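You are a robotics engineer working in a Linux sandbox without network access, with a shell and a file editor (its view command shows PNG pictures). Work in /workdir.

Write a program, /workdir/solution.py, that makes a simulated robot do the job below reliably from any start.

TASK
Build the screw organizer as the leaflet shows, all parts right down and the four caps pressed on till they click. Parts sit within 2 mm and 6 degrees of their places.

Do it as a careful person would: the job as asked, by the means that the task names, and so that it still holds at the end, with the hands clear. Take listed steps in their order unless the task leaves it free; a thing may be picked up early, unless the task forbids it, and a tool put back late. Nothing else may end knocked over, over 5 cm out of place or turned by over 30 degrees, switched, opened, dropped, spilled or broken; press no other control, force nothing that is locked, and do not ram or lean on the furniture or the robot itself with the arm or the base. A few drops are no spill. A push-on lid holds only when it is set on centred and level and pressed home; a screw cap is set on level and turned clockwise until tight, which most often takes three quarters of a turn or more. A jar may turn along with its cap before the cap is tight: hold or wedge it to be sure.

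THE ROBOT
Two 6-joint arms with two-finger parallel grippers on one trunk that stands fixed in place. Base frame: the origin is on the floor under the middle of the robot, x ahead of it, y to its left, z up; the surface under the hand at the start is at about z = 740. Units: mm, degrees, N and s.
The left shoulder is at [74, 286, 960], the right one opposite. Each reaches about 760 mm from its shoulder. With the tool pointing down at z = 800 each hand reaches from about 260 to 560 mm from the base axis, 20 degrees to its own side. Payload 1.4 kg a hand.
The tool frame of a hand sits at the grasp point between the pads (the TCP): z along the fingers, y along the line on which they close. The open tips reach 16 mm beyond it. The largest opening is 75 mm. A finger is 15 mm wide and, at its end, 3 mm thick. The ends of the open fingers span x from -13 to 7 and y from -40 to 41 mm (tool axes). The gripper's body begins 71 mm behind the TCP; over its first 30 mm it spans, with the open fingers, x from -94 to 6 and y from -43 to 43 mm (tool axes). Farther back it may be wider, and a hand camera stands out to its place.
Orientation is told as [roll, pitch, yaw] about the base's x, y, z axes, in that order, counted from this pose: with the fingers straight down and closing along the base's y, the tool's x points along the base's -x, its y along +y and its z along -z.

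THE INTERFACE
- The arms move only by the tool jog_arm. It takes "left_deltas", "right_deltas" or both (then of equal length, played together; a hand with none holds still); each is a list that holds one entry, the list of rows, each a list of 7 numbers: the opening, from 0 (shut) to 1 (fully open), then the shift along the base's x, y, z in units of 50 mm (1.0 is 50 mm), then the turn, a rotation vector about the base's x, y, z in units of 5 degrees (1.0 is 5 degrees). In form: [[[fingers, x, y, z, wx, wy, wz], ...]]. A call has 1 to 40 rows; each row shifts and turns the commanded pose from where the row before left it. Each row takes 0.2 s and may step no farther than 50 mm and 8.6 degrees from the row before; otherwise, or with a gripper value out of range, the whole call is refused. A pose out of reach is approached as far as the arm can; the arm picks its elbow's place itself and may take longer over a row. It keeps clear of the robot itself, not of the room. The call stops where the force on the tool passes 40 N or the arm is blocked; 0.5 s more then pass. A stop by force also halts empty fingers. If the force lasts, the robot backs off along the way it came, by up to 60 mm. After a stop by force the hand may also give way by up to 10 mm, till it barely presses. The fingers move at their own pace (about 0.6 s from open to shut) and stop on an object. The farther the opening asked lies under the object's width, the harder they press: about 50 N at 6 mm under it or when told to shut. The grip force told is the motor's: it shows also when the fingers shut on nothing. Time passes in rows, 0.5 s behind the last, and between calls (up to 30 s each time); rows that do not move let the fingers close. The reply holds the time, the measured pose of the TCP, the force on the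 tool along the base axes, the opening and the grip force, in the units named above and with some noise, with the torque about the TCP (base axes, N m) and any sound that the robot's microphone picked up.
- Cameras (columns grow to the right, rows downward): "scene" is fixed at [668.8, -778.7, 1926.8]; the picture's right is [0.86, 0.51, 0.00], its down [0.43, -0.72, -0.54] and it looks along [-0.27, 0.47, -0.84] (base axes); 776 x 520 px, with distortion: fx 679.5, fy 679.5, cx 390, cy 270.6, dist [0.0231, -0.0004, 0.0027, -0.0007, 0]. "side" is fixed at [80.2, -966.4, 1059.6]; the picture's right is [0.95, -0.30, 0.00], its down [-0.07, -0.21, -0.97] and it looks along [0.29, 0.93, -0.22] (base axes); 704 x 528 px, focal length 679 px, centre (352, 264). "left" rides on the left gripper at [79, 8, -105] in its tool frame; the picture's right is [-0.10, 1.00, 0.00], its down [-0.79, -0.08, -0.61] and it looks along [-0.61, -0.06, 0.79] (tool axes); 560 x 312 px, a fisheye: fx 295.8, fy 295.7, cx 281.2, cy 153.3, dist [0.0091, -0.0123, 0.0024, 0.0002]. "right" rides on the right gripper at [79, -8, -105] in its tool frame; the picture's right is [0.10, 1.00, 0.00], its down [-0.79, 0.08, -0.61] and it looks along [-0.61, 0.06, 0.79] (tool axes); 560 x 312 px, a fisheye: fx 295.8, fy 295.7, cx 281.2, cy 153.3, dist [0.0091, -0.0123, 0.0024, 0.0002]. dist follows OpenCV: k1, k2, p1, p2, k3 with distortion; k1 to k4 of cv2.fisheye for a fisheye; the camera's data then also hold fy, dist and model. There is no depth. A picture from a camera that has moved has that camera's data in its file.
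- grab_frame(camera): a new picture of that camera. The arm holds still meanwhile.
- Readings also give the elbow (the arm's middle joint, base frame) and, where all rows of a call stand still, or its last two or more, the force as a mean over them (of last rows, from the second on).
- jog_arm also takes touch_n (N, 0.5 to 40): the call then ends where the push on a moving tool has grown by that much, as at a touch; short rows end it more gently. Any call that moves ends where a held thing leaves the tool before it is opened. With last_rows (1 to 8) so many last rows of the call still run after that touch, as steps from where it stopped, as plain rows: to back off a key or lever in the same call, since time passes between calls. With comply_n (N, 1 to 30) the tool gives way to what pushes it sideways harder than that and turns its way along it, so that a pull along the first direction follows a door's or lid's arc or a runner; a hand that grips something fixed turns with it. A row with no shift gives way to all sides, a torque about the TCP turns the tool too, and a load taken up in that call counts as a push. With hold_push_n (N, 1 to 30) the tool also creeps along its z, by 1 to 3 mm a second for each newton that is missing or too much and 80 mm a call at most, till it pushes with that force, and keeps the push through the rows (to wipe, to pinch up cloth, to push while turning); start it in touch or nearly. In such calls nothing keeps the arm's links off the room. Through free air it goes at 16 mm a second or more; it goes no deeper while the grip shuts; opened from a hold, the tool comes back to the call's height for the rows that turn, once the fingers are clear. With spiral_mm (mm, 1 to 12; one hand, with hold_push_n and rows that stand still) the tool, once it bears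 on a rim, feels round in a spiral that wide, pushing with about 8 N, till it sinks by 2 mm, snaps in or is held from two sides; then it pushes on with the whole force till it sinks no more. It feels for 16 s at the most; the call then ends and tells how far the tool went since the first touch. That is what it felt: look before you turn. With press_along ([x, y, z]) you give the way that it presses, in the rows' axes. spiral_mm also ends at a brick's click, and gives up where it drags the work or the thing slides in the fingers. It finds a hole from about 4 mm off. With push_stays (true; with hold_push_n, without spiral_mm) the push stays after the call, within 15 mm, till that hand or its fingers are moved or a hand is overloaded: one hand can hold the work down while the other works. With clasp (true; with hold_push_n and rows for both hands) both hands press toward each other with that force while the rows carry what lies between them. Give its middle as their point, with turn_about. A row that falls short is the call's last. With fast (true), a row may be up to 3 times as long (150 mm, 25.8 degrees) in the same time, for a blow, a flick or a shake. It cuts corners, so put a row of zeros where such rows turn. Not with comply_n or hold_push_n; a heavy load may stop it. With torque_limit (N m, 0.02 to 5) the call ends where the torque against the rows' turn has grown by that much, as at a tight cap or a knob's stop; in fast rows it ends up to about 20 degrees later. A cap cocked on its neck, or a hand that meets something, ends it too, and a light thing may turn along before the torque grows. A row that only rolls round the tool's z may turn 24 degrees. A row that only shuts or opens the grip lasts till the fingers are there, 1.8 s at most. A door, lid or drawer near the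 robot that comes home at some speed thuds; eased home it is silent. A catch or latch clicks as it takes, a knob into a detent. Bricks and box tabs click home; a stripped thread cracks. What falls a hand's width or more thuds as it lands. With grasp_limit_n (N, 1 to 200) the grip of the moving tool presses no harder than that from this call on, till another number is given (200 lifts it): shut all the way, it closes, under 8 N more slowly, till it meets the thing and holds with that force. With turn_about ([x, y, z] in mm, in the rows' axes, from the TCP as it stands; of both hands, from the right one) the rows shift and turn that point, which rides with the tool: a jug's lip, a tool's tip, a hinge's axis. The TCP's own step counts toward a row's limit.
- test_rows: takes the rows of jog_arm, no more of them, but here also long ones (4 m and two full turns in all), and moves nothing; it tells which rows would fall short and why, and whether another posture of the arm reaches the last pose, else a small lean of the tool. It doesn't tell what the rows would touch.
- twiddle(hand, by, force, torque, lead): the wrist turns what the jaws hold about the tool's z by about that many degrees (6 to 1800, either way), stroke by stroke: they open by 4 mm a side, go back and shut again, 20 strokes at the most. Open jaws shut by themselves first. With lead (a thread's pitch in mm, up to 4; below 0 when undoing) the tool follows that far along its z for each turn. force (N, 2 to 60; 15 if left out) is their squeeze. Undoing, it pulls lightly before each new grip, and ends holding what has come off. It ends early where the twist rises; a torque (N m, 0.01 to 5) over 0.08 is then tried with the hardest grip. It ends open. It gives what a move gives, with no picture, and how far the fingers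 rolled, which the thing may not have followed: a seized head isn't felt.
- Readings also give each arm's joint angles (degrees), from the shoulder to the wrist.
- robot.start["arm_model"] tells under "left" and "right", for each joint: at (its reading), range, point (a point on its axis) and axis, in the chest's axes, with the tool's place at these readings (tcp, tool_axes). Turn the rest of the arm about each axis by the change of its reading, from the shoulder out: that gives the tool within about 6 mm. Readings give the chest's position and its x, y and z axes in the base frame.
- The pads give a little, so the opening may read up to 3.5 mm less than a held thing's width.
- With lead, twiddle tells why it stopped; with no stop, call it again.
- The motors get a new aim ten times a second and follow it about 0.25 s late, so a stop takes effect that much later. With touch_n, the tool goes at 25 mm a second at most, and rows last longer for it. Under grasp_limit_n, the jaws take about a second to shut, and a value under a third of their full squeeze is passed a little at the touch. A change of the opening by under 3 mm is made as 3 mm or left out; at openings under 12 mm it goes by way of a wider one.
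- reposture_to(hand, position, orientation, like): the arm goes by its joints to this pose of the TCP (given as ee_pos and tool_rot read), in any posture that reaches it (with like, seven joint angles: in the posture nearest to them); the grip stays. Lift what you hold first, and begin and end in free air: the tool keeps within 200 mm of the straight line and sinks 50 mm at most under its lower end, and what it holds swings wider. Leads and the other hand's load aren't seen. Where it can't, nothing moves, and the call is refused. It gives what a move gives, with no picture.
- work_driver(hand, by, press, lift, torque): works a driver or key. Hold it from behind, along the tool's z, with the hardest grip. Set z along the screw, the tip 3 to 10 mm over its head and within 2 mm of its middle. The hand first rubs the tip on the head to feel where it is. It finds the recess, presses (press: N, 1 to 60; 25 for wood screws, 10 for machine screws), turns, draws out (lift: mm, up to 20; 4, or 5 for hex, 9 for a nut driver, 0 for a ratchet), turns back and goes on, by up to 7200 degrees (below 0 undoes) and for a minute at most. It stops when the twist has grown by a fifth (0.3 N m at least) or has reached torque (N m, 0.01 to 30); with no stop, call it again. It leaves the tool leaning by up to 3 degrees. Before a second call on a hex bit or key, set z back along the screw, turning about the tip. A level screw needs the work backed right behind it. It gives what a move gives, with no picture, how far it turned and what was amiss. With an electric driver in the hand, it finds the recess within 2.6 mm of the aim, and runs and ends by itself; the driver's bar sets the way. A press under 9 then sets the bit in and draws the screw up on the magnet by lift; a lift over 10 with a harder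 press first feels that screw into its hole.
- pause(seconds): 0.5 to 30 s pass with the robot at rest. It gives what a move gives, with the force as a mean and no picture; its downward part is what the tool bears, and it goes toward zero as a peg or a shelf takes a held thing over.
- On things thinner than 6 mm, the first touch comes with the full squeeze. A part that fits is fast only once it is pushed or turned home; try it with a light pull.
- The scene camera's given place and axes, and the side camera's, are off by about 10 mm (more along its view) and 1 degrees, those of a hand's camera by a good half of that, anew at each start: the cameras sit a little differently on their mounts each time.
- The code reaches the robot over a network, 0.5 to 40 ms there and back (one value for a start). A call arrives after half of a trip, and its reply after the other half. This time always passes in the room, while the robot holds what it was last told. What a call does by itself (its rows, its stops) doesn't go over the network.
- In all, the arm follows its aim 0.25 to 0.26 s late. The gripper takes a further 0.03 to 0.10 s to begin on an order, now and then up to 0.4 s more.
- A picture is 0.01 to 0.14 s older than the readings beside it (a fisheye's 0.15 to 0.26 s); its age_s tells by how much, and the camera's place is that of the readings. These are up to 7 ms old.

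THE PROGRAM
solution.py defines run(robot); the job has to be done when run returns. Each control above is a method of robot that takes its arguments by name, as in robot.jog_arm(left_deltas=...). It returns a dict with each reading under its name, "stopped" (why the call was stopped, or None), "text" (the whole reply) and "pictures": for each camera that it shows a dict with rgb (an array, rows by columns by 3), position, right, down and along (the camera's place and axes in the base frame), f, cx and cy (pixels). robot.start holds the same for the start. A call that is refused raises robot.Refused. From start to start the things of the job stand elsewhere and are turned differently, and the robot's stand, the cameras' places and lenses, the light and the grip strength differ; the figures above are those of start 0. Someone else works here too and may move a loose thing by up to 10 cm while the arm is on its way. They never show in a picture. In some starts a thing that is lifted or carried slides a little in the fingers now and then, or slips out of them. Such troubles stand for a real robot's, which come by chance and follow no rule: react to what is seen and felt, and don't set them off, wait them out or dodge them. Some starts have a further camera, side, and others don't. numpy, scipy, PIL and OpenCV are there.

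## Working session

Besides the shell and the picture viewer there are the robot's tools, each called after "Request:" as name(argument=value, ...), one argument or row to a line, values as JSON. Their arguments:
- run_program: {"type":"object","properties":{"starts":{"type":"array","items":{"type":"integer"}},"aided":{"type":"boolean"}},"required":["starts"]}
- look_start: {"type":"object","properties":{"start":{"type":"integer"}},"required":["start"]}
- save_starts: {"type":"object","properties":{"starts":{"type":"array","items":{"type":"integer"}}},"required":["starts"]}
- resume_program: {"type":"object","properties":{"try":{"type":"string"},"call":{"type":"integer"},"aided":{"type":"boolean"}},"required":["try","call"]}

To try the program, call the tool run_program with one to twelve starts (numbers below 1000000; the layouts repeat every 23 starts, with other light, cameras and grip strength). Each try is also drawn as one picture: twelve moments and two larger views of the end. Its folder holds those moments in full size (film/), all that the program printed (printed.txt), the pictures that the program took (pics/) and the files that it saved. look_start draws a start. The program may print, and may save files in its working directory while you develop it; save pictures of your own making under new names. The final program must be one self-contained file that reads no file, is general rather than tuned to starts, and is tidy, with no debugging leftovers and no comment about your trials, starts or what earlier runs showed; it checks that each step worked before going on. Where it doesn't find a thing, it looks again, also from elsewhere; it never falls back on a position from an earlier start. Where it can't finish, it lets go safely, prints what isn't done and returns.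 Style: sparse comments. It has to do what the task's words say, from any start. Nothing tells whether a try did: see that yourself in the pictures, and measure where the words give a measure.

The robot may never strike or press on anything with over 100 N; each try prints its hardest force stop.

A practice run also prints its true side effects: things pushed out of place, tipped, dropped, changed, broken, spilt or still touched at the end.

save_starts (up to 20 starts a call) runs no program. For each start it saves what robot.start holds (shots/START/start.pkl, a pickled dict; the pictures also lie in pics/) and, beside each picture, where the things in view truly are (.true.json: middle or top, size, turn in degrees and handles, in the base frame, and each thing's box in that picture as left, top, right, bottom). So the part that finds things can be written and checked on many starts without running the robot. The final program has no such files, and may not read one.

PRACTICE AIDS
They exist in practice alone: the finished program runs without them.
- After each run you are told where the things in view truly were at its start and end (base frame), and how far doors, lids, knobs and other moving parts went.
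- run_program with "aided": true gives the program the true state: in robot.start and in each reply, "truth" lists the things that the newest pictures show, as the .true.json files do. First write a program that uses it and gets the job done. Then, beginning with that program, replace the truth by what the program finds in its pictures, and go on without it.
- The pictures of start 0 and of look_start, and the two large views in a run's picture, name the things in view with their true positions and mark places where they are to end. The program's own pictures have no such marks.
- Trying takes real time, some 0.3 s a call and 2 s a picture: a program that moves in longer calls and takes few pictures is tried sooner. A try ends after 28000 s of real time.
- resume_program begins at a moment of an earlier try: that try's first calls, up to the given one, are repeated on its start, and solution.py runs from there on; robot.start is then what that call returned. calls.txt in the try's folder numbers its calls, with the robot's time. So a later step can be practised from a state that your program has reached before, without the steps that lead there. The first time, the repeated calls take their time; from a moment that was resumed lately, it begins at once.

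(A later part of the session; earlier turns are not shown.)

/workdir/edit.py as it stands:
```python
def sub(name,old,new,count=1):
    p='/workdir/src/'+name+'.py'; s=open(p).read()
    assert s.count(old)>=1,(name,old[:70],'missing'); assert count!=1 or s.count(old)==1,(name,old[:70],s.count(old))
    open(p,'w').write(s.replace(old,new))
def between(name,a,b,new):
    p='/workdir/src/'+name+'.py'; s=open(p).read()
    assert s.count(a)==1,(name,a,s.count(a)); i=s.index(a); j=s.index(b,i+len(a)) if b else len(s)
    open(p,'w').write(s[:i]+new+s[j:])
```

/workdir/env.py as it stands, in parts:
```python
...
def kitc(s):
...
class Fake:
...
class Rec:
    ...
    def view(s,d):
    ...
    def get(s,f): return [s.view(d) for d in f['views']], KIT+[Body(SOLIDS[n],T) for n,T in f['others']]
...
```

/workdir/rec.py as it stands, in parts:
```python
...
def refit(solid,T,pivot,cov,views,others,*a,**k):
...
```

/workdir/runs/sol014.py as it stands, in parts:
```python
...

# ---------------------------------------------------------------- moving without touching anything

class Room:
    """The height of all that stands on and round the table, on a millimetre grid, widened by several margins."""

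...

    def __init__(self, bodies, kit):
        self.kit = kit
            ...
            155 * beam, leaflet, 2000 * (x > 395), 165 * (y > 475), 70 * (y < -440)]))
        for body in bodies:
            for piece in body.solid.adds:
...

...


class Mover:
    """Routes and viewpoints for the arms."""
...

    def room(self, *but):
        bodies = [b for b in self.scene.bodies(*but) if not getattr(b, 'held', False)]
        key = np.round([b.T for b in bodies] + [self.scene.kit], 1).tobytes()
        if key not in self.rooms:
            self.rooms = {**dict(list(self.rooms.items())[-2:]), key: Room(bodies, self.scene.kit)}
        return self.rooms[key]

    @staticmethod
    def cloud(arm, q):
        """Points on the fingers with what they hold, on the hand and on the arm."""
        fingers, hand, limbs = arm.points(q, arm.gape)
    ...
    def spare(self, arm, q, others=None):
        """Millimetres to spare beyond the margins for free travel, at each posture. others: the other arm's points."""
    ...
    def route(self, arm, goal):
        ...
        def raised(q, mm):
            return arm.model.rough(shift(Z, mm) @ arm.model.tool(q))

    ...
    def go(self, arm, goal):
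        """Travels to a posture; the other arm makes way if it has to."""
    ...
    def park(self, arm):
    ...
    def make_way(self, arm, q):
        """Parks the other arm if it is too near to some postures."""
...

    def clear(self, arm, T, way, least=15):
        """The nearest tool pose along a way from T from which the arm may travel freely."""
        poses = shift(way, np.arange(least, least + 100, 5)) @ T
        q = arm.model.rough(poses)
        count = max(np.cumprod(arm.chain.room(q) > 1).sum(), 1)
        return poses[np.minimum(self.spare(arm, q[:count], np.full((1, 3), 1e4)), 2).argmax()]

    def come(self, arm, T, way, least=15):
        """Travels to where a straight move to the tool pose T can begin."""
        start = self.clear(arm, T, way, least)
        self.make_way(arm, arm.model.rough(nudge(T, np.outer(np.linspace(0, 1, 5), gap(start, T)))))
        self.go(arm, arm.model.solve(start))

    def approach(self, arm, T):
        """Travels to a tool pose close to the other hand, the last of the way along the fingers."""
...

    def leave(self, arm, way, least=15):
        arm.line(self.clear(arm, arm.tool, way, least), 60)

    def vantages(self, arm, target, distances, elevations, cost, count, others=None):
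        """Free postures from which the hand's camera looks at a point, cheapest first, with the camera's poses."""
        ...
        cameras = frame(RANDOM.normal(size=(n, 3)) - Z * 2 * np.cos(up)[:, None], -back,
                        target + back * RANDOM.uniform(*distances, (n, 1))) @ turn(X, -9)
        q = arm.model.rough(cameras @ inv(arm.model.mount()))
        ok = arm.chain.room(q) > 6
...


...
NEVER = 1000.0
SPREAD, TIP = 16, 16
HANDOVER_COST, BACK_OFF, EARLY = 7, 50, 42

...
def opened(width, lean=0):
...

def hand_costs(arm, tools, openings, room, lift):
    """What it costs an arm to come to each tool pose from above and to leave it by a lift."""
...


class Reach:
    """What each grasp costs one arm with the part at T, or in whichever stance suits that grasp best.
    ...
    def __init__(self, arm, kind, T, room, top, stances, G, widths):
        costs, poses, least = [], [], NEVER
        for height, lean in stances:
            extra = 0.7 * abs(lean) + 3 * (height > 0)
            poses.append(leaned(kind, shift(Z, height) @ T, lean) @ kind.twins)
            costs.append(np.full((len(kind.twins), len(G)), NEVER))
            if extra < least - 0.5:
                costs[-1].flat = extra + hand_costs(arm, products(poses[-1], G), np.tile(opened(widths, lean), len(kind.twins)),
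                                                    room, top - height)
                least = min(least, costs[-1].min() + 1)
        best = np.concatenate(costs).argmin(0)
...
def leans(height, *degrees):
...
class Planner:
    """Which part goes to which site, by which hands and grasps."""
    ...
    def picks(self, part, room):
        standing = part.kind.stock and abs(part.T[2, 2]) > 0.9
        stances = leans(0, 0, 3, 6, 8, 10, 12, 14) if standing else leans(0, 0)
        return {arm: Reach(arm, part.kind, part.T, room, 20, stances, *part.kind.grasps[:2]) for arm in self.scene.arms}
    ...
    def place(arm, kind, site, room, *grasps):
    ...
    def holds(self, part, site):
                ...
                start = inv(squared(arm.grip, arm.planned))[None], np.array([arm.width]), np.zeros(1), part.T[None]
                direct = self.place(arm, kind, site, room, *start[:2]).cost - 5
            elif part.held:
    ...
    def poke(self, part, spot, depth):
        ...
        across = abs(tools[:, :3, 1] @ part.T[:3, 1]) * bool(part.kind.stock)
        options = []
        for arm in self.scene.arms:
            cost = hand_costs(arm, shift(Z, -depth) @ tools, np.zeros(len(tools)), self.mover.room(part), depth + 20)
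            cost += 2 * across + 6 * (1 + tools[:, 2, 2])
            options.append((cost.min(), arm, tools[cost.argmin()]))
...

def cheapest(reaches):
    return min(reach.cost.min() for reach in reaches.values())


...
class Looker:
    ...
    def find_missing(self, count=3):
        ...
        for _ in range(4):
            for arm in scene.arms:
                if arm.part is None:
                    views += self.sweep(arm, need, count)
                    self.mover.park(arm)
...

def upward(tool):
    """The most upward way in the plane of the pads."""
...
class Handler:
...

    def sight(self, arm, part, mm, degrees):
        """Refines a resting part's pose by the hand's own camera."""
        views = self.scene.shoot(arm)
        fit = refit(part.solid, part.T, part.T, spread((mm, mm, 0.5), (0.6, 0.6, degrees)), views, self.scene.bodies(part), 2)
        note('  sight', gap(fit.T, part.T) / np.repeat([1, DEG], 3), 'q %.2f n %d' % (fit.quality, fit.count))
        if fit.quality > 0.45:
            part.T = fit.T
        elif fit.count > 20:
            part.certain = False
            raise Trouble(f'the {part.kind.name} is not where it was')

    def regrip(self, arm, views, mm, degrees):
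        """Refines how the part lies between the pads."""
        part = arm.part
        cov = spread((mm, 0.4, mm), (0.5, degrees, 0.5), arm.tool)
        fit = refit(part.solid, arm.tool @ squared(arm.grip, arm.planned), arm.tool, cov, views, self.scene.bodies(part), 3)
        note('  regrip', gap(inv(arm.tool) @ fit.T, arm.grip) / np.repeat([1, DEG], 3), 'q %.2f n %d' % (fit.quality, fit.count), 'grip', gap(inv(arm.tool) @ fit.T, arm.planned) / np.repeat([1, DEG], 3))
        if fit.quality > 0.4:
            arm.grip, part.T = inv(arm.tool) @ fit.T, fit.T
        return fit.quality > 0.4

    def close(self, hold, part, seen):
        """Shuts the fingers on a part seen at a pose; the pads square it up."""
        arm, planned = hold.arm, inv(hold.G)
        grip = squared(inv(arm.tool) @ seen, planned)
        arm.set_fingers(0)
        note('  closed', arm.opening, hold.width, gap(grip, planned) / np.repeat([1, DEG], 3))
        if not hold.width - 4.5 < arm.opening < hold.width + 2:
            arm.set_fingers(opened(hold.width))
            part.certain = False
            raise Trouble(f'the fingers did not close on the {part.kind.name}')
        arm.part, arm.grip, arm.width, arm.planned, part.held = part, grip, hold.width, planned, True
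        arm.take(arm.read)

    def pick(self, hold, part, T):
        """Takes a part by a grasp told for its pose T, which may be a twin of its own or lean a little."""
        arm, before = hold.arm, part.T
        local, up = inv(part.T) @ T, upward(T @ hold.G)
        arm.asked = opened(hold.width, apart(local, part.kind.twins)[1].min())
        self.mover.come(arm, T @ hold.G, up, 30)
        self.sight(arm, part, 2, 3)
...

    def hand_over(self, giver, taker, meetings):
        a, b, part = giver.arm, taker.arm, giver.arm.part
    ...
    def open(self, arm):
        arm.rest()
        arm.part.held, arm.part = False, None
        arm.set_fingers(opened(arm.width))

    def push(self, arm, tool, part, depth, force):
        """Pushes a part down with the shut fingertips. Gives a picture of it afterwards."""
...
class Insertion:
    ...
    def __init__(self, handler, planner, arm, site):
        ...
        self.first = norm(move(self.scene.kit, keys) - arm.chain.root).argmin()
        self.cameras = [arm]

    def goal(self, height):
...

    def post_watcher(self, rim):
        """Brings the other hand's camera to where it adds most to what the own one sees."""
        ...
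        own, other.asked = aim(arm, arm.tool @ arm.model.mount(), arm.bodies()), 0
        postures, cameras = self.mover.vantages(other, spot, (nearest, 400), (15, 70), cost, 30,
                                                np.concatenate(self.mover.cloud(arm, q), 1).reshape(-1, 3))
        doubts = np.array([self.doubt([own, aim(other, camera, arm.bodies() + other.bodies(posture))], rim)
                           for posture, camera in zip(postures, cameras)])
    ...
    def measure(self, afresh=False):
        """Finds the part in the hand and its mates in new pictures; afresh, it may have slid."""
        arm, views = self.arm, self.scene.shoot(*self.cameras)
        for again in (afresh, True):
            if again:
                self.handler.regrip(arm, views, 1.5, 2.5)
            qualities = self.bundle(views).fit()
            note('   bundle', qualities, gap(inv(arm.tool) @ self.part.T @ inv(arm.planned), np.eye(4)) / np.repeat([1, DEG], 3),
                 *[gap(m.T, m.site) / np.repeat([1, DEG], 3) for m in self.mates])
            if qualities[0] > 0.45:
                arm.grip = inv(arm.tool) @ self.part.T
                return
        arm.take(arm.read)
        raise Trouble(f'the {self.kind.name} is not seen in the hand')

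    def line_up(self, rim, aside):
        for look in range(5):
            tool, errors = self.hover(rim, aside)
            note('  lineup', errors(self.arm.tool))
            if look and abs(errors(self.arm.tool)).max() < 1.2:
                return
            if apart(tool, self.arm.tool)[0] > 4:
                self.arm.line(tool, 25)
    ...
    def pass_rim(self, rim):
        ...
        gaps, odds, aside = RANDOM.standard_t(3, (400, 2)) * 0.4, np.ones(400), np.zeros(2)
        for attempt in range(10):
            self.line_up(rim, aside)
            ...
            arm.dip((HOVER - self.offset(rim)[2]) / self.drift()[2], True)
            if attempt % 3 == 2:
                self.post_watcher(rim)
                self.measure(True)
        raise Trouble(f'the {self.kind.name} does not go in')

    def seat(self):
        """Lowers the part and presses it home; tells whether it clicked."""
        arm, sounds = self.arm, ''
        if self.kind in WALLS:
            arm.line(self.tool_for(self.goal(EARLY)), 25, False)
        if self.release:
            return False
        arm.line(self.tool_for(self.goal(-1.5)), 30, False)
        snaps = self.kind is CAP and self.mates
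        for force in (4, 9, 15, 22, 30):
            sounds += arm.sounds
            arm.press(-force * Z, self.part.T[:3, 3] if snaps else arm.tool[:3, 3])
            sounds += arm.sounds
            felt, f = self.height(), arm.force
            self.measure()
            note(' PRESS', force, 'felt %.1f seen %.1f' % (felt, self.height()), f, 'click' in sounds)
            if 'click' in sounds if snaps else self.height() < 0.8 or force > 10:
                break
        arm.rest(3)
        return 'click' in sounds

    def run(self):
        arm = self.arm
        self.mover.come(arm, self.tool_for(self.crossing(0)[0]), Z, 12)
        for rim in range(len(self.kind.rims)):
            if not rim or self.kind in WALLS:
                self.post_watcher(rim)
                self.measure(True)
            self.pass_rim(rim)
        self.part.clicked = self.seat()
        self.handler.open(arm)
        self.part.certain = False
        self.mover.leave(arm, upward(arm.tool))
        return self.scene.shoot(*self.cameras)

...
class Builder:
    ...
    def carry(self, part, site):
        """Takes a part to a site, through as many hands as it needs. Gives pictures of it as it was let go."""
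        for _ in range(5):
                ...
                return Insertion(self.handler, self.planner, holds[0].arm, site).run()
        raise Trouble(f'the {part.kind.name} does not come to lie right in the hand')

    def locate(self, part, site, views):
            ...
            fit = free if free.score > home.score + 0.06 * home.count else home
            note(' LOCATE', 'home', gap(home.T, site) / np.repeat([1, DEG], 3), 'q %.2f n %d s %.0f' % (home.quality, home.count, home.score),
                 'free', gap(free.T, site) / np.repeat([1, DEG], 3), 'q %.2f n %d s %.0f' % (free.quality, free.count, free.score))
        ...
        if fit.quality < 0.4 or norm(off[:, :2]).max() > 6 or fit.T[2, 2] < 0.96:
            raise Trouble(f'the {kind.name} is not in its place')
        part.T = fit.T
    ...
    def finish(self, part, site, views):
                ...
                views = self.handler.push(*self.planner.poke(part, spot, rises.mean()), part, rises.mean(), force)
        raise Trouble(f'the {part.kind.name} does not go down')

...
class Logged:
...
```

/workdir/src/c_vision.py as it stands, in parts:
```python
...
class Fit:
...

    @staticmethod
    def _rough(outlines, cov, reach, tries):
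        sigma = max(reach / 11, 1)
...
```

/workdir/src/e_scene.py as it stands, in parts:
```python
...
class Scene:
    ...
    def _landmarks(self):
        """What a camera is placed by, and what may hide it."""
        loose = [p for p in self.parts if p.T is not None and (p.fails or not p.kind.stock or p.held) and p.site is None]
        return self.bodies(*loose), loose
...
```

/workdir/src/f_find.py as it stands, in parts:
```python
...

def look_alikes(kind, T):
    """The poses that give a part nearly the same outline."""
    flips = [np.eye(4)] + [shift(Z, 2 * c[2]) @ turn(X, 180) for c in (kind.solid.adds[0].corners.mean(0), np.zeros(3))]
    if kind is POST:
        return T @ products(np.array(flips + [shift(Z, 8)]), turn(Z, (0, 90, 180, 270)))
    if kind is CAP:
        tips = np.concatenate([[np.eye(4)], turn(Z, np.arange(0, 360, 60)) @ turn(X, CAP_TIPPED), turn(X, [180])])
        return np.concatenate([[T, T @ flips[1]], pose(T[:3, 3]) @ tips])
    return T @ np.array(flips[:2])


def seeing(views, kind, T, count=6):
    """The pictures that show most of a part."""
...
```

```bash
cd /workdir && python - <<'EOF'
from edit import *
between('f_find',"def look_alikes","def seeing",'''def look_alikes(kind, T):
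    """The poses that give a part nearly the same outline."""
    flips = np.array([np.eye(4), turn(X, 180)])
    if kind is CAP:
        rests = np.concatenate([flips, turn(Z, np.arange(0, 360, 60)) @ turn(X, CAP_TIPPED)])
        return np.concatenate([T @ flips, pose(T[:3, 3]) @ rests])
    if kind is POST:
        return T @ products(np.array([*flips, shift(Z, 12) @ flips[1], shift(Z, 8)]), turn(Z, (0, 90, 180, 270)))
    return T @ flips


''')
between('g_room',"    def __init__(self, bodies, kit):","        for body in bodies:",'''    def __init__(self, bodies, kit, slid):
        cells = np.ogrid[-self.HALF[0]:self.HALF[0] + 1, -self.HALF[1]:self.HALF[1] + 1]
        ahead, x, y = (np.float32(row[0] * cells[0] + row[1] * cells[1] + row[3]) for row in (kit[0], slid[0], slid[1]))
        leaflet = np.clip((x - LEAFLET_X) * 2, 0, 250) * (abs(y) < 250)
        height = np.float32(functools.reduce(np.maximum, [
            155 * (ahead < 180), leaflet, 2000 * (x > 395), 165 * (y > 475), 70 * (y < -440)]))
''')
sub('g_room',"class Room:\n","LEAFLET_X = 172\n\n\nclass Room:\n")
sub('g_room',"# ---------------------------------------------------------------- moving without touching anything\n\n","# ---------------------------------------------------------------- moving without touching anything\n\n")
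between('g_room',"    def room(self, *but):","    @staticmethod\n    def cloud",'''    def room(self, *but):
        return self.room_of([b for b in self.scene.bodies(*but) if not getattr(b, 'held', False)])

    def room_of(self, bodies):
        key = np.round([b.T for b in bodies] + [self.scene.kit], 1).tobytes()
        if key not in self.rooms:
            self.rooms = {**dict(list(self.rooms.items())[-2:]), key: Room(bodies, self.scene.kit, self.scene.slid)}
        return self.rooms[key]

''')
sub('g_room',"return arm.model.rough(shift(Z, mm) @ arm.model.tool(q))","return arm.model.rough(shift(Z, mm) @ arm.model.tool(q), LEAST_BEND)")
between('g_room',"    def clear(self, arm","    def approach(",'''    def clear(self, arm, T, way, least=15):
        """The nearest tool pose along a way from T from which the arm may travel freely."""
        q = arm.model.rough(shift(way, np.arange(least, least + 100, 5)) @ T, LEAST_BEND)
        count = max(np.cumprod(arm.chain.room(q) > 1).sum(), 1)
        return arm.model.tool(q[np.minimum(self.spare(arm, q[:count], NOBODY), 2).argmax()])

    def come(self, arm, T, way, least=15):
        """Travels to where a straight move to the tool pose T can begin, and gives that pose."""
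        start = self.clear(arm, T, way, least)
        self.make_way(arm, arm.model.rough(nudge(T, np.outer(np.linspace(0, 1, 5), gap(start, T)))))
        self.go(arm, arm.model.solve(start))
        return start

''')
sub('g_room',"        arm.line(self.clear(arm, arm.tool, way, least), 60)","        return arm.line(self.clear(arm, arm.tool, way, least), 60)")
sub('g_room',"LEAFLET_X = 172\n","LEAFLET_X = 172\nLEAST_BEND = 14.5 * DEG\nNOBODY = np.full((1, 3), 1e4)\n")
sub('g_room',"target + back * RANDOM.uniform(*distances, (n, 1))) @ turn(X, -9)","target + back * RANDOM.uniform(*distances, (n, 1)))\n        cameras = cameras @ pose(w=RANDOM.uniform((-19, -12, 0), (-11, 12, 0), (n, 3)) * DEG)")
# planner
between('h_plan',"def hand_costs(","class Reach:",'''def hand_costs(arm, tools, widths, openings, room, lift):
    """What it costs an arm to come to each tool pose from above, to shut on a width and to leave by a lift."""
    cost = np.full(len(tools), NEVER)
    i = np.flatnonzero((abs(tools[:, 2, 1]) < 0.42) & (tools[:, 2, 2] < 0.05) & (tools[:, 2, 3] > 5))
    if not len(i):
        return cost
    q, raised = arm.model.rough(tools[i]), arm.model.rough(shift(Z, lift) @ tools[i])
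    free = np.minimum(arm.chain.room(q), arm.chain.room(raised))
    usable = np.flatnonzero((free > 2) & (abs(q - raised).max(1) < 60 * DEG))
    for k in (usable[n:n + 300] for n in range(0, len(usable), 300)):
        fingers, hand, limbs = arm.points(q[k], openings[i[k]])
        fingers = np.concatenate([fingers, move(tools[i[k]], finger_points(widths[i[k]]))], 1)
        tight, loose = room.above(fingers, 2), room.above(fingers, 5)
        body = np.min([room.above(hand, 5), room.above(limbs, 18) - 10], 0)
        price = (8 / free[k] + 1.5 * np.exp(-np.maximum(tight, 0) / 2) + 0.6 * np.exp(-np.maximum(loose, 0) / 3)
                 + 2 * np.exp(-np.maximum(body, 0) / 5) + np.exp(-np.maximum(room.above(hand, 18), 0) / 10)
                 + 0.8 * (1 + tools[i[k], 2, 2]) + 12 * tools[i[k], 2, 1] ** 2)
        cost[i[k]] = np.where((tight > 0.5) & (body > 3), price, NEVER)
    return cost


''')
sub('h_plan',"""            extra = 0.7 * abs(lean) + 3 * (height > 0)
""","""            extra = 0.7 * abs(lean) + 2.5 * max(abs(lean) - RACK_LEAN, 0) + 3 * (height > 0)
""")
sub('h_plan',"""                costs[-1].flat = extra + hand_costs(arm, products(poses[-1], G), np.tile(opened(widths, lean), len(kind.twins)),
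                                                    room, top - height)
""","""                costs[-1].flat = extra + hand_costs(arm, products(poses[-1], G), widths, opened(widths, lean), room, top - height)
""")
sub('h_plan',"        costs, poses, least = [], [], NEVER\n","        costs, poses, least, widths = [], [], NEVER, np.tile(widths, len(kind.twins))\n")
sub('h_plan',"HANDOVER_COST, BACK_OFF, EARLY = 7, 50, 42","HANDOVER_COST, BACK_OFF, EARLY, RACK_LEAN = 7, 50, 42, 9")
sub('h_plan',"leans(0, 0, 3, 6, 8, 10, 12, 14)","leans(0, 0, 3, 6, RACK_LEAN, 11, 14)")
sub('h_plan',"direct = self.place(arm, kind, site, room, *start[:2]).cost - 5","direct = self.place(arm, kind, site, room, *start[:2]).cost - 5 + 8 * arm.misses")
sub('h_plan',"""        options = []
        for arm in self.scene.arms:
            cost = hand_costs(arm, shift(Z, -depth) @ tools, np.zeros(len(tools)), self.mover.room(part), depth + 20)
""","""        options, shut = [], np.zeros(len(tools))
        for arm in self.scene.arms:
            cost = hand_costs(arm, shift(Z, -depth) @ tools, shut, shut, self.mover.room(part), depth + 20)
""")
sub('h_plan',"\n\ndef cheapest(reaches):",'''
    def resting_place(self, arm, n=1500):
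        """A tool pose that sets the part in the hand onto a free, low spot."""
        part, room, widths = arm.part, self.mover.room(), np.full(n, arm.width)
        T = turn(Z, RANDOM.uniform(0, 360, n)) @ levelled(part.T, 90)
        T[:, :2, 3] = RANDOM.uniform((-180, -400), (150, 400), (n, 2))
        T[:, 2, 3] -= room.above(move(T, part.solid.skin(8)), 18)
        tools = T @ inv(arm.grip)
        return tools[np.argmin(hand_costs(arm, tools, widths, opened(widths), room, 20) + T[:, 2, 3] / 2)]

    def walled_in(self):
        """A cap that is within easy reach now, but would not be once the organizer stands."""
        caps = [part for part in self.scene.parts if part.kind is CAP and part.site is None]
        built = KIT + [Body(kind.solid, site) for kind in ORDER for site in kind.sites]
        for cap in caps:
            if cap.T is not None and abs(cap.T[1, 3] + HOLDER_Y) + abs(cap.T[2, 3] - CAP_HOLDER[0][2, 3]) > 8 and cap.fails < 3:
                later = cheapest(self.picks(cap, self.mover.room_of(built)))
                if later > 6 and cheapest(self.picks(cap, self.mover.room(cap))) < min(later - 2, 20):
                    return cap

    def free_hole(self, cap):
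        """The hole of the cap holder that is best to put a cap in for later."""
        room = self.mover.room(cap)
        return min(CAP_HOLDER, key=lambda hole: cheapest(self.places(CAP, hole, room))
                   - NEVER * min(room.above(move(hole, CAP.solid.adds[0].corners), 2) + 1, 0))


def cheapest(reaches):''')
# handler
between('k_handle',"    def sight(self","    def hand_over(",'''    def sight(self, arm, part, mm, degrees):
        """Refines a resting part's pose by the hand's own camera."""
        views, lean = self.scene.shoot(arm), 0.6 if levelled(part.T, 5) is not None else degrees
        fit = refit(part.solid, part.T, part.T, spread((mm, mm, 0.5), (lean, lean, degrees)), views, self.scene.bodies(part), 2)
        note('  sight', gap(fit.T, part.T) / np.repeat([1, DEG], 3), 'q %.2f n %d' % (fit.quality, fit.count))
        if fit.quality > 0.45:
            part.T = fit.T
        elif fit.count > 20:
            part.certain = False
            raise Trouble(f'the {part.kind.name} is not where it was')

    def regrip(self, arm, views, mm, degrees):
        """Refines how the part lies between the pads; it may also have swung round between them."""
        part, others = arm.part, self.scene.bodies(arm.part)
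        T, cov = arm.tool @ squared(arm.grip, arm.planned), spread((mm, 0.4, mm), (0.5, degrees, 0.5), arm.tool)
        fit = refit(part.solid, T, arm.tool, cov, views, others, 3)
        for angle in (-15, 15, -30, 30) * bool(fit.quality < 0.55):
            swung = refit(part.solid, nudge(T, np.r_[0, 0, 0, arm.tool[:3, 1] * angle * DEG]), arm.tool, 4 * cov, views, others, 2)
            fit = swung if swung.score > fit.score + 0.1 * fit.count else fit
        note('  regrip', gap(inv(arm.tool) @ fit.T, arm.grip) / np.repeat([1, DEG], 3), 'q %.2f n %d' % (fit.quality, fit.count), 'grip', gap(inv(arm.tool) @ fit.T, arm.planned) / np.repeat([1, DEG], 3))
        if fit.quality > 0.4:
            arm.grip, part.T = inv(arm.tool) @ fit.T, fit.T

    def close(self, hold, part, seen):
        """Shuts the fingers on a part seen at a pose; the pads square it up."""
        arm, planned = hold.arm, inv(hold.G)
        grip = squared(inv(arm.tool) @ seen, planned)
        arm.set_fingers(0)
        note('  closed', arm.opening, hold.width, gap(grip, planned) / np.repeat([1, DEG], 3))
        if not hold.width - GIVE < arm.opening < hold.width + 2:
            arm.set_fingers(opened(hold.width))
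            part.certain = False
            raise Trouble(f'the fingers did not close on the {part.kind.name}')
        arm.part, arm.grip, arm.width, arm.planned, arm.misses, part.held = part, grip, hold.width, planned, 0, True
        arm.take(arm.read)

    def pick(self, hold, part, T):
        """Takes a part by a grasp told for its pose T, which may be a twin of its own or lean a little."""
        arm, before = hold.arm, part.T
        local, up = inv(part.T) @ T, upward(T @ hold.G)
        arm.asked = opened(hold.width, apart(local, part.kind.twins)[1].min())
        above = inv(part.T) @ self.mover.come(arm, T @ hold.G, up, 30)
        self.sight(arm, part, 2, 3)
        if norm(move(part.T, part.solid.corners) - move(before, part.solid.corners)).max() > 9:
            raise Trouble(f'the {part.kind.name} has shifted')
        part.certain = False
        arm.reach(part.T @ above, within=3)
        arm.reach(shift(up, 10) @ part.T @ local @ hold.G, within=3)
        self.sight(arm, part, 0.7, 1.5)
        arm.reach(part.T @ local @ hold.G, 25)
        self.close(hold, part, part.T @ local)
        self.draw_out(arm, up)
        self.regrip(arm, self.scene.shoot(arm), 1, 2)

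    def draw_out(self, arm, up):
        """Lifts a part off its place, with a light pull if it sticks."""
        start, goal = arm.tool, self.mover.clear(arm, arm.tool, up, 20)
        for pull in (5, 9, None):
            if arm.line(goal, 60) or gap(arm.tool, start)[:3] @ up > 16:
                return
            note('  STICKS', gap(arm.tool, start)[:3], arm.force)
            if pull:
                arm.press(pull * up, arm.tool[:3, 3])
        self.open(arm)
        raise Trouble('a part does not come off its place')

''')
sub('k_handle',"def upward(tool):","GIVE = 4\n\n\ndef upward(tool):")
between('k_handle',"    def push(self",None,'''    def put_down(self, arm, tool):
        self.mover.come(arm, tool, Z)
        arm.line(tool, 25, False)
        self.open(arm)
        self.mover.leave(arm, Z)

    def bear_down(self, arm, part, point, forces):
        """Presses harder step by step, until a part clicks or the hand begins to slide off."""
        start, clicks = move(inv(arm.tool), point), arm.clicks
        for force in forces:
            arm.press(-force * Z, move(arm.tool, start))
            note(' BEAR', force, move(arm.tool, start) - point, arm.force, arm.clicks > clicks)
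            if arm.clicks > clicks or norm((move(arm.tool, start) - point)[:2]) > 4:
                break
        arm.rest(3)
        part.clicked |= arm.clicks > clicks

    def push(self, arm, tool, part, depth, force):
        """Pushes a part down with the shut fingertips. Gives a picture of it afterwards."""
        arm.asked = 0
        self.mover.come(arm, tool, Z, 20)
        self.scene.shoot(arm)
        arm.reach(shift(Z, 5) @ tool, 30)
        arm.line(shift(Z, -depth - 1) @ tool, 25, False)
        self.bear_down(arm, part, move(arm.tool, TIP * Z), np.linspace(4, force, int(force / 6) + 1))
        self.mover.leave(arm, Z)
        return self.scene.shoot(arm)
''')
sub('k_handle',"        arm.part.held, arm.part = False, None\n","        arm.part.held, arm.part.certain, arm.part = False, False, None\n")
# insertion
sub('m_insert',"        self.cameras = [arm]\n","        self.cameras, self.grip = [arm], arm.grip\n")
sub('m_insert',"    def post_watcher(self, rim):","    def post_watcher(self, rim, again=False):")
sub('m_insert',"""        postures, cameras = self.mover.vantages(other, spot, (nearest, 400), (15, 70), cost, 30,
                                                np.concatenate(self.mover.cloud(arm, q), 1).reshape(-1, 3))
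""","""        busy = np.concatenate(self.mover.cloud(arm, q), 1).reshape(-1, 3)
        bands = [(3, 25), (25, 60)] if self.kind is CAP else [(12, 40), (40, 75)]
        postures, cameras = map(np.concatenate, zip(*(
            self.mover.vantages(other, spot, (nearest, 420), band, cost, 20, busy) for band in bands)))
""")
sub('m_insert',"    def post_watcher(self, rim, again=False):","    def post_watcher(self, rim):")
between('m_insert',"        arm, views = self.arm, self.scene.shoot(*self.cameras)","    def line_up",'''        arm, views = self.arm, self.scene.shoot(*self.cameras)
        if not any(view.placed and view.fisheye for view in views):
            raise Trouble('the kit is not where it was')
        for again in (afresh, True):
            if again:
                self.handler.regrip(arm, views, 1.5, 2.5)
            qualities = self.bundle(views).fit()
            note('   bundle', qualities, gap(inv(arm.tool) @ self.part.T @ inv(arm.planned), np.eye(4)) / np.repeat([1, DEG], 3),
                 *[gap(m.T, m.site) / np.repeat([1, DEG], 3) for m in self.mates])
            if qualities[0] > 0.45:
                arm.grip = inv(arm.tool) @ self.part.T
                break
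        else:
            arm.take(arm.read)
            arm.misses += 1
            raise Trouble(f'the {self.kind.name} is not seen in the hand')
        if norm(move(arm.grip, self.kind.keys) - move(self.grip, self.kind.keys)).max() > 9:
            raise Trouble(f'the {self.kind.name} has slid in the hand')

''')
sub('m_insert',"        for attempt in range(10):","        for attempt in range(6):")
sub('m_insert',"            if attempt % 3 == 2:","            if attempt == 2:")
sub('m_insert',"        raise Trouble(f'the {self.kind.name} does not go in')","        arm.misses += 1\n        for mate in self.mates:\n            mate.home = False\n        raise Trouble(f'the {self.kind.name} does not go in')")
between('m_insert',"    def seat(self):",None,'''    def seat(self):
        """Lowers the part and presses it home."""
        arm = self.arm
        if self.kind in WALLS:
            arm.line(self.tool_for(self.goal(EARLY)), 25, False)
        if self.release:
            return
        arm.line(self.tool_for(self.goal(-1.5)), 30, False)
        if self.kind is CAP and self.mates:
            self.handler.bear_down(arm, self.part, self.part.T[:3, 3], (6, 13, 19, 24, 28))
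            return
        for force in (4, 9, 15):
            arm.press(-force * Z, arm.tool[:3, 3])
            felt, f = self.height(), arm.force
            self.measure()
            note(' PRESS', force, 'felt %.1f seen %.1f' % (felt, self.height()), f, False)
            if self.height() < 0.8:
                break
        arm.rest(3)

    def run(self):
        arm, part, clicks = self.arm, self.part, self.arm.clicks
        self.mover.come(arm, self.tool_for(self.crossing(0)[0]), Z, 12)
        for rim in range(len(self.kind.rims)):
            if not rim or self.kind in WALLS:
                self.post_watcher(rim)
                self.measure(True)
            self.pass_rim(rim)
        self.seat()
        part.site, part.clicked = self.site, arm.clicks > clicks
        self.handler.open(arm)
        self.mover.leave(arm, upward(arm.tool))
        return self.scene.shoot(*self.cameras)
''')
EOF
cat > src/p_main.py <<'EOF'


# ---------------------------------------------------------------- the job

MOST_TROUBLES = 45


class Builder:
    def __init__(self, robot):
        self.scene = Scene(robot)
        self.mover = Mover(self.scene)
        self.looker, self.planner = Looker(self.scene, self.mover), Planner(self.scene, self.mover)
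        self.handler = Handler(self.scene, self.mover)
        self.part = self.site = None

    def open_sites(self, kind):
        return [site for site in kind.sites if not any(part.site is site for part in self.scene.parts)]

    def carry(self, part, site):
        """Takes a part to a site, through as many hands as it needs. Gives pictures of it as it was let go."""
        for _ in range(5):
            holds, T = self.planner.holds(part, site)
            if not part.held:
                self.handler.pick(holds[0], part, T)
            elif len(holds) > 1:
                self.handler.hand_over(*holds[:2], self.planner.meetings(part.kind, *holds[:2], 6))
            else:
                return Insertion(self.handler, self.planner, holds[0].arm, site).run()
        raise Trouble(f'the {part.kind.name} does not come to lie right in the hand')

    def locate(self, part, views):
        """Finds a part that was let go in or over its site. Gives how high its keys stand."""
        kind, site, others, views = part.kind, part.site, self.scene.bodies(part), list(views)
        rise = max(part.T[2, 3] - site[2, 3], 0)
        middle = shift(Z, -rise / 2) @ part.T
        for look in range(4):
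            if look or not views:
                views += self.looker.close_up(part, views) or self.scene.shoot(*self.scene.mounts)
            home = refit(part.solid, site, kind.foot(site), kind.slack(site), views, others)
            free = refit(part.solid, middle, middle, spread((0.8, 0.8, 1 + rise / 2), 2), views, others, 2)
            fit = free if free.score > home.score + 0.06 * home.count else home
            note(' LOCATE', 'home', gap(home.T, site) / np.repeat([1, DEG], 3), 'q %.2f n %d s %.0f' % (home.quality, home.count, home.score),
                 'free', gap(free.T, site) / np.repeat([1, DEG], 3), 'q %.2f n %d s %.0f' % (free.quality, free.count, free.score))
            if fit.quality > 0.5 and fit.count > 50:
                break
        off = move(fit.T, kind.keys) - move(site, kind.keys)
        if fit.quality < 0.4 or norm(off[:, :2]).max() > 6 or fit.T[2, 2] < 0.96:
            part.site, part.certain = None, False
            raise Trouble(f'the {kind.name} is not in its place')
        part.T, part.certain = fit.T, True
        return off[:, 2]

    def finish(self, part, views=()):
        """Checks a part that was let go in its site, and pushes it down until it is home."""
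        for force in (22, 28, 32, None) if part.kind is CAP else (5, 10, 18, None):
            rises = self.locate(part, views)
            if part.clicked or rises.max() < (1 if force else 1.5) and (part.kind is not CAP or not force):
                note(' FINAL', gap(part.T, part.site) / np.repeat([1, DEG], 3))
                part.home = True
                return
            if force:
                along = np.clip((rises - rises.mean()) @ part.kind.keys[:, 0] / 8, -40, 40) * bool(part.kind.stock)
                spot = move(part.T, np.array([along, 0, part.solid.high[2]]))
                views = self.handler.push(*self.planner.poke(part, spot, rises.mean()), part, rises.mean(), force)
        part.site = None
        raise Trouble(f'the {part.kind.name} does not go down')

    def next_job(self):
        """The part to work on and where it is to go, or None when all are home."""
        parts = self.scene.parts
        if self.part is not None and self.part.held:
            return self.part, self.site
        for part in parts:
            if part.site is not None and not part.home:
                return part, part.site
        for kind in ORDER:
            sites = self.open_sites(kind)
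            if sites:
                cap = kind in (POST, LONG_DIVIDER) and self.planner.walled_in()
                if cap:
                    return cap, self.planner.free_hole(cap)
                loose = [part for part in parts if part.kind is kind and part.site is None and part.T is not None]
                if not loose:
                    raise Trouble(f'no {kind.name} is found')
                return self.planner.jobs(kind, loose, sites)[0]

    def step(self):
        """Deals with one more part; tells whether there was one."""
        self.scene.follow_kit()
        job = self.next_job()
        if job is None:
            return False
        part, site = self.part, self.site = job
        views = self.carry(part, site) if part.site is None else []
        if any(site is hole for hole in CAP_HOLDER):
            self.locate(part, views)
            part.site = None
        else:
            self.finish(part, views)
        self.part = None
        return True

    def get_clear(self):
        """Notes what the hands have lost and raises them off the work."""
        for arm in self.scene.arms:
            if arm.part is not None:
                arm.rest()
                if arm.opening < arm.width - GIVE:
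                    arm.part.held, arm.part.T, arm.part = False, None, None
        if all(arm.part is self.part is not None for arm in self.scene.arms):
            self.handler.open(self.scene.arms[0])
        for arm in self.scene.arms:
            if arm.part is not None:
                arm.part.held = True
            if self.mover.spare(arm, arm.q[None], NOBODY)[0] < 0:
                self.mover.leave(arm, upward(arm.tool))
            if arm.part is None and self.mover.spare(arm, arm.q[None])[0] < -15:
                arm.line(self.mover.clear(arm, arm.tool, -arm.tool[:3, 2], BACK_OFF))

    def take_stock(self):
        """Finds out where the kit and all loose parts are."""
        scene = self.scene
        if not scene.mounts and not scene.find_kit():
            raise Trouble('the kit is not found')
        self.get_clear()
        scene.follow_kit()
        for part in scene.parts:
            if part.T is not None and not part.certain and not part.held and part.site is None:
                part.views = []
                self.looker.inspect(part)
        if any(part.T is None for part in scene.parts):
            self.looker.find_missing()

    def build(self):
        for _ in range(MOST_TROUBLES):
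            try:
                self.take_stock()
                while self.step():
                    pass
                return
            except (Trouble, self.scene.robot.Refused) as trouble:
                note('TROUBLE', trouble)
                print('Trying again:', trouble)
                if self.part is not None:
                    self.part.fails += 1

    def withdraw(self):
        """Sets down what is still held and takes both hands away."""
        for _ in range(4):
            try:
                self.get_clear()
                for arm in self.scene.arms:
                    if arm.part is not None:
                        self.handler.put_down(arm, self.planner.resting_place(arm))
                for arm in self.scene.arms:
                    self.mover.park(arm)
                return
            except (Trouble, self.scene.robot.Refused) as trouble:
                print('Withdrawing:', trouble)


def run(robot):
    builder = Builder(robot)
    builder.build()
    builder.withdraw()
    left = collections.Counter(part.kind.name for part in builder.scene.parts if not part.home)
    if left:
        print('Not in place:', ', '.join(f'{count} x {name}' for name, count in left.items()))
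    else:
        print('The organizer is built.')
EOF
cat t38.py | head -30
```

```text
from env import *
def world(s):
    sc=Scene(Fake(load(s))); K=kitT(s)
    for a in sc.arms: a.model.kit=K; a.model.x[0]=0
    t=truth(s); posts=[p for p in sc.parts if p.kind is POST]; caps=[p for p in sc.parts if p.kind is CAP]
    for o in t:
        c=np.array(o['centre'])-K[:3,3]; yaw=o['yaw']
        if 'corner post' in o['name']:
            p=posts.pop(); p.T=pose(c)@turn(Z,yaw)@(np.eye(4) if c[2]>30 else turn(Y,90)@turn(Z,90*RANDOM.integers(4))); p.info=o
        if 'cap' in o['name']:
            p=caps.pop(); p.info=o
            p.T=pose(c)@turn(Z,yaw)@turn(Y,o['tilt'])@shift(Z,3)
            p.T=shift(Z,max(0,-lowest(CAP.solid,p.T)))@p.T
    sc.parts=[p for p in sc.parts if p.T is not None]
    return sc
if __name__=='__main__':
  for s in (map(int,sys.argv[1:]) if sys.argv[1:] else range(23)):
    sc=world(s); mv=Mover(sc); out=[]; t0=time.time()
    for kind in ORDER:
        parts=[p for p in sc.parts if p.kind is kind]; gc=kind.grasps[2]
        pick={(a,p):Reach(a,kind,p.T,mv.room(p),20,7).cost for a in sc.arms for p in parts}
        place={(a,k):Reach(a,kind,S,mv.room(*parts),kind.entry+8,4).cost for a in sc.arms for k,S in enumerate(kind.sites)}
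        D=np.array([[min((pick[a,p]+place[a,k]+gc).min() for a in sc.arms) for k in range(len(kind.sites))] for p in parts])
        best=min(itertools.permutations(range(len(kind.sites)),len(parts)),key=lambda pm:sum(min(D[i,k],50) for i,k in enumerate(pm)))
        txt=''
        for i,k in enumerate(best):
            p=parts[i]; f=lambda tab,x:''.join(a.hand[0] for a in sc.arms if tab[a,x].min()<NEVER) or '-'
            txt+=' %.1f'%D[i,k] if D[i,k]<NEVER else ' [%s>%s %s]'%(f(pick,p),f(place,k),getattr(p,'info',{}).get('tilt',''))
        for i,k in enumerate(best): parts[i].T=kind.sites[k]
        out.append(txt)
```

```bash
cd /workdir && python - <<'EOF'
from edit import *
sub('p_main',"MOST_TROUBLES = 45","PATIENCE = 10")
sub('p_main',"""        for force in (22, 28, 32, None) if part.kind is CAP else (5, 10, 18, None):
            rises = self.locate(part, views)
            if part.clicked or rises.max() < (1 if force else 1.5) and (part.kind is not CAP or not force):
                note(' FINAL', gap(part.T, part.site) / np.repeat([1, DEG], 3))
                part.home = True
                return
""","""        snaps = part.kind is CAP
        for force in (22, 28, 32, None) if snaps else (5, 10, 18, None):
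            if snaps and part.clicked:
                note(' FINAL', '[0]')
                part.T, part.home = part.site, True
                return
            rises = self.locate(part, views)
            if rises.max() < (1.5 if force is None else -np.inf if snaps else 1):
                note(' FINAL', gap(part.T, part.site) / np.repeat([1, DEG], 3))
                part.home = True
                return
""")
sub('p_main',"""        for _ in range(MOST_TROUBLES):
""","""        troubles = collections.Counter()
        while max(troubles.values(), default=0) < PATIENCE:
""")
sub('p_main',"""                if self.part is not None:
                    self.part.fails += 1
""","""                troubles[sum(part.home for part in self.scene.parts)] += 1
                if self.part is not None:
                    self.part.fails += 1
""")
sub('p_main',"""            raise Trouble('the kit is not found')""","""            for arm in scene.arms:
                self.mover.park(arm)
            raise Trouble('the kit is not found')""")
sub('e_scene',"loose = [p for p in self.parts if p.T is not None and (p.fails or not p.kind.stock or p.held) and p.site is None]",
 "loose = [p for p in self.parts if p.T is not None and not (p.home or p.kind.stock and p.certain and not p.fails)]")
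EOF
cat > dev/full.py <<'EOF'
import os, traceback
def save_state(b, robot, name):
    sc=b.scene
    def site(s,kind):
        return None if s is None else [k for k,t in enumerate(kind.sites+CAP_HOLDER) if t is s][0]
    st=dict(parts=[(p.T,site(p.site,p.kind),p.held,p.fails,p.certain,p.home,p.clicked) for p in sc.parts],mounts=sc.mounts,slid=sc.slid,start=robot.start,
            job=None if b.part is None else (sc.parts.index(b.part),site(b.site,b.part.kind)),
            arms=[(dict(x=a.model.x,P=a.model.P,kit=a.model.kit),{k:v for k,v in vars(a).items() if k not in('robot','chain','lens','model','part','other')},
                   None if a.part is None else sc.parts.index(a.part)) for a in sc.arms], n=robot.n)
    pickle.dump(st,open(name,'wb'))
def load_state(b, st):
    sc=b.scene; sc.mounts=st['mounts']; sc.slid=st['slid']
    for p,(T,k,p.held,p.fails,p.certain,p.home,p.clicked) in zip(sc.parts,st['parts']):
        p.T=T; p.site=None if k is None else (p.kind.sites+CAP_HOLDER)[k]
    if st['job']: b.part=sc.parts[st['job'][0]]; b.site=(b.part.kind.sites+CAP_HOLDER)[st['job'][1]]
    for a,(m,d,k) in zip(sc.arms,st['arms']):
        vars(a.model).update(m); vars(a).update(d); a.part=None if k is None else sc.parts[k]
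def run(robot):
    robot=Logged(robot); st=None
    if RESUME:
        st=pickle.load(open(RESUME,'rb')); robot.start=st['start']; robot.n=st['n']
    b=Builder(robot); t0=_time.time(); robot.deadline=t0+60*MINUTES
    seq=PLANS.get(int(os.getcwd().split('start')[-1].split('_')[0])) if 'start' in os.getcwd() else globals().get('SEQ')
    if seq:
        full=b.open_sites; seq=[(ORDER['plxwsc'.index(g[0])],[int(c) for c in g[1:]]) for g in seq.split()]
        def staged(kind):
            for k,idx in seq:
                left=[s for s in full(k) if any(s is k.sites[i] for i in idx)]
                if left: return left if k is kind else []
            return []
        b.open_sites=staged
    def mark(word):
        save_state(b,robot,'state%d.pkl'%robot.n)
        note('===',word,sum(p.home for p in b.scene.parts),'call',robot.n,'t',getattr(robot,'t',0),'real %.0f cpu %.0f'%(_time.time()-t0,_time.process_time()))
    step=b.step
    def logged_step():
        mark('step'); return step()
    b.step=logged_step
    try:
        if st: load_state(b,st)
        b.build(); b.withdraw()
    except TimeUp: note('time is up')
    except Exception: note(traceback.format_exc()); print(traceback.format_exc()[-300:])
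    finally:
        mark('end'); print('home',sum(p.home for p in b.scene.parts)); robot.dump()
EOF
cat > t41.py <<'EOF'
from t38 import *
for s in (map(int,sys.argv[1:]) if sys.argv[1:] else range(23)):
    sc=world(s); b=Builder(Fake(load(s))); b.scene=sc; mv=b.mover=Mover(sc); pl=b.planner=Planner(sc,mv); t0=time.time(); out=''; last=None
    log=[]; note=lambda *a:log.append(a)
    import __main__,env; env.note=note
    while True:
        try: job=b.next_job()
        except Trouble as e: out+=' ?'; break
        if job is None: break
        part,site=job; out+=' |'*(part.kind is not last); last=part.kind
        try:
            holds,T=pl.holds(part,site); out+=' '+''.join(h.arm.hand[0] for h in holds)+'%.0f'%float(log[-1][2])
            lean=apart(inv(part.T)@T,part.kind.twins)[1].min(); out+='/%d'%round(lean)*bool(lean>1)
        except Trouble as e: out+=' X%s'%part.T[:2,3].round()
        part.T=site
        if any(site is h for h in CAP_HOLDER): out+='H'
        else: part.site=site; part.home=True
    print(s,out,'%.0fs'%(time.time()-t0),flush=True)
EOF
(python t41.py 0 1 2 3 4 5 6 7 8 9 10 11 > /tmp/a.txt 2>&1 & python t41.py 12 13 14 15 16 17 18 19 20 21 22 > /tmp/b.txt 2>&1; wait); cat /tmp/a.txt /tmp/b.txt
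```

```text
0  | l1 r1 r1 l2 | r1 r1 | r1 r1 | r2 l1 | r1 l1 | r3 r2 r3 r2 41s
1  | l2 l2 l1 l1 | r2 r4/3 | r2 r2 | l6 l4/3 | l2 l1 | rl10 r5 r2 r4 38s
2  | lr10 l1 l1 l1 | r1 r1 | r2 r2 | l2 l1 | l2 l1 | l2 r2 r4 r1 41s
3  | l1 r2 r3 r1 | r1 r1 | r1 r1 | l5 l1 | l1 r2 | r5 r2 r2 r1 43s
4  | l2 X[175. 188.] l2 l1 | r2 r4/3 | r2 r2 | l6 l4/3 | l2 l1 | r4 l3 r2 r3 40s
5  | l1 l3 l2 l1 | r2 r4/3 | r2 r2 | l6 l4/3 | l1 l2 | r5 l6 r3 r2 33s
6  | r5H | lr12 l1 lr13 X[158. 228.] | r1 r1 | r1 r1 | l6 l1 | r2 l1 | r2 r3 r2 r1 35s
7  | rlr22H | X[133. 263.] X[173. 343.] r1 r1 | r3 r16/11 | r2 r2 | lr38/11 r10/6 | r2 r2 | r5 r4 r2 r2 37s
8  | l2 l1 l1 l1 | r1 r1 | r2 r2 | l2 l1 | l1 l1 | l2 r2 r3 r2 31s
9  | l2 l1 l1 l1 | r1 r1 | r2 r1 | l1 l1 | l1 l1 | r3 r2 r2 r2 36s
10  | r2H | r4 X[171. 238.] r1 r1 | r17/11 r2 | r2 r2 | lr38/11 r10/6 | r2 r2 | r4 r3 r2 r2 36s
11  | r3H | l1 r1 l1 l1 | r1 r1 | r1 r2 | l2 l1 | l1 l2 | l3 r2 r2 r2 43s
12  | r4H | l1 lr9 l1 l2 | r2 r4/3 | r2 r2 | l6 l4/3 | l2 l1 | l4 r4 r2 l2 41s
13  | l1 r2 l1 l1 | r1 r1 | r1 r2 | l2 l1 | l2 l1 | X[ 174. -147.] r2 l3 r2 36s
14  | l1 l2 l1 l1 | r1 r1 | r2 r1 | l1 l1 | l1 l1 | l3 r2 r4 r2 37s
15  | rl11 l2 l1 l2 | r2 r4/3 | r2 r2 | l6 l4/3 | l2 l1 | r4 l3 r2 rl15 37s
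16  | lrl20 l1 l1 l1 | r2 r4/3 | r2 r2 | l6 l4/3 | l1 l2 | l3 r4 r4 r2 36s
17  | X[-188.  322.] l1 l1 l6 | r1 r1 | r1 r1 | l1 l1 | l1 l2 | rl12 r3 r2 r2 38s
18  | l1 l4 l2 r2 | r2 r4/3 | r2 r2 | l6 l4/3 | l2 l1 | r4 l3 r2 r4 34s
19  | X[161. 294.] l2 l2 l1 | r2 r4/3 | r2 r2 | l6 l4/3 | l2 l1 | rl10 r4 r4 r2 36s
20  | rlr23H | r4 r2 r1 r1 | r17/11 r2 | r2 r2 | lr38/11 r10/6 | r2 r2 | r3 r2 r2 r2 41s
21  | r1 l2 l3 l1 | r1 r1 | r1 r1 | r4 l2 | r1 l1 | r4 r3 r2 r1 36s
22  | X[154. 174.] X[146. 303.] l1 r1 | r2 r15/11 | r2 r2 | lr34/11 lr9 | l3 r3 | r5 r3 r2 r2 30s
```

```bash
cd /workdir && cat > t55.py <<'EOF'
from t38 import *
import env
cases=[(4,175,188),(6,158,228),(7,133,263),(7,173,343),(10,171,238),(13,174,-147),(17,-188,322),(19,161,294),(22,154,174),(22,146,303),(7,0,0),(20,0,0)]
for s,x,y in cases:
    sc=world(s); mv=Mover(sc); pl=Planner(sc,mv)
    p=min(sc.parts,key=lambda p:norm(p.T[:2,3]-[x,y])) if x else pl.walled_in()
    out=[]
    for name in ('all','noleaf','noloose','bare'):
        env.LEAFLET_X=172 if name=='all' else 300
        room=Room([] if name=='bare' else sc.bodies(p) if name!='noloose' else sc.bodies(*[q for q in sc.parts if not q.kind.stock]),sc.kit if name!='bare' else shift(X,500)@sc.kit,sc.slid)
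        P=pl.picks(p,room); out.append('%s %s'%(name,['%.0f/%d'%(r.cost.min(),(r.cost<500).sum()) for r in P.values()]))
    print(s,p.T[:3,3].round(),'yaw',p.info['yaw'],'tilt',p.info['tilt'],p.info['size'],*out)
EOF
python t55.py; python - <<'EOF'
from env import *
ims=[]
for s in (4,6,7,10,13,17,19,22):
    st=load(s); v=View(st['pictures']['scene']); im=st['pictures']['scene']['rgb'][...,:3].copy()
    c=v.project(np.array([[*(kitc(s)+[60,120]),740]]))[0].astype(int); x,y=np.clip(c-[150,130],0,v.size-[300,240]); im=cv2.resize(im[y:y+240,x:x+300],None,fx=1.5,fy=1.5,interpolation=cv2.INTER_CUBIC); cv2.putText(im,str(s),(4,18),0,.7,(255,255,0),2); ims.append(im)
save('a',np.vstack([np.hstack(ims[:4]),np.hstack(ims[4:])]))
EOF
```

```text
4 [175. 188.  12.] yaw 93.0 tilt 90 [24.0, 24.0, 70.0] all ['1000/0', '1000/0'] noleaf ['1000/0', '1000/0'] noloose ['2/1', '1000/0'] bare ['1/5', '1000/0']
6 [158. 228.  12.] yaw 92.0 tilt 90 [24.0, 24.0, 70.0] all ['1000/0', '1000/0'] noleaf ['6/2', '1000/0'] noloose ['2/3', '1000/0'] bare ['1/9', '1000/0']
7 [133. 263.  35.] yaw 84.0 tilt 0 [24.0, 24.0, 70.0] all ['1000/0', '1000/0'] noleaf ['1000/0', '1000/0'] noloose ['1000/0', '1000/0'] bare ['3/1', '3/2']
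7 [173. 343.  35.] yaw 177.0 tilt 0 [24.0, 24.0, 70.0] all ['1000/0', '1000/0'] noleaf ['1000/0', '1000/0'] noloose ['1000/0', '1000/0'] bare ['2/4', '1000/0']
10 [171. 238.  35.] yaw -154.0 tilt 0 [24.0, 24.0, 70.0] all ['1000/0', '1000/0'] noleaf ['1000/0', '1000/0'] noloose ['1000/0', '1000/0'] bare ['1000/0', '2/4']
13 [ 174. -147.    8.] yaw 169.0 tilt 180 [30.0, 30.0, 22.0] all ['1000/0', '1000/0'] noleaf ['1000/0', '1/14'] noloose ['1000/0', '1/14'] bare ['1000/0', '1/20']
17 [-188.  322.   12.] yaw -93.0 tilt 90 [24.0, 24.0, 70.0] all ['1000/0', '1000/0'] noleaf ['1000/0', '1000/0'] noloose ['1000/0', '1000/0'] bare ['1/90', '2/18']
19 [161. 294.  12.] yaw -93.0 tilt 90 [24.0, 24.0, 70.0] all ['1000/0', '1000/0'] noleaf ['1000/0', '1000/0'] noloose ['1000/0', '1000/0'] bare ['1/6', '1000/0']
22 [154. 174.  12.] yaw 72.0 tilt 90 [24.0, 24.0, 70.0] all ['1000/0', '1000/0'] noleaf ['1000/0', '1000/0'] noloose ['1000/0', '1000/0'] bare ['2/2', '1000/0']
22 [146. 303.  35.] yaw 69.0 tilt 0 [24.0, 24.0, 70.0] all ['2/2', '1000/0'] noleaf ['2/2', '1000/0'] noloose ['2/2', '1000/0'] bare ['1/32', '1000/0']
7 [ 123. -101.   13.] yaw 174.0 tilt 34 [30.0, 30.0, 22.0] all ['1000/0', '3/6'] noleaf ['1000/0', '3/6'] noloose ['1000/0', '3/6'] bare ['1000/0', '1/28']
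20 [138. -81.  13.] yaw 27.0 tilt 34 [30.0, 30.0, 22.0] all ['1000/0', '2/8'] noleaf ['1000/0', '2/8'] noloose ['1000/0', '1/12'] bare ['1000/0', '1/20']
```

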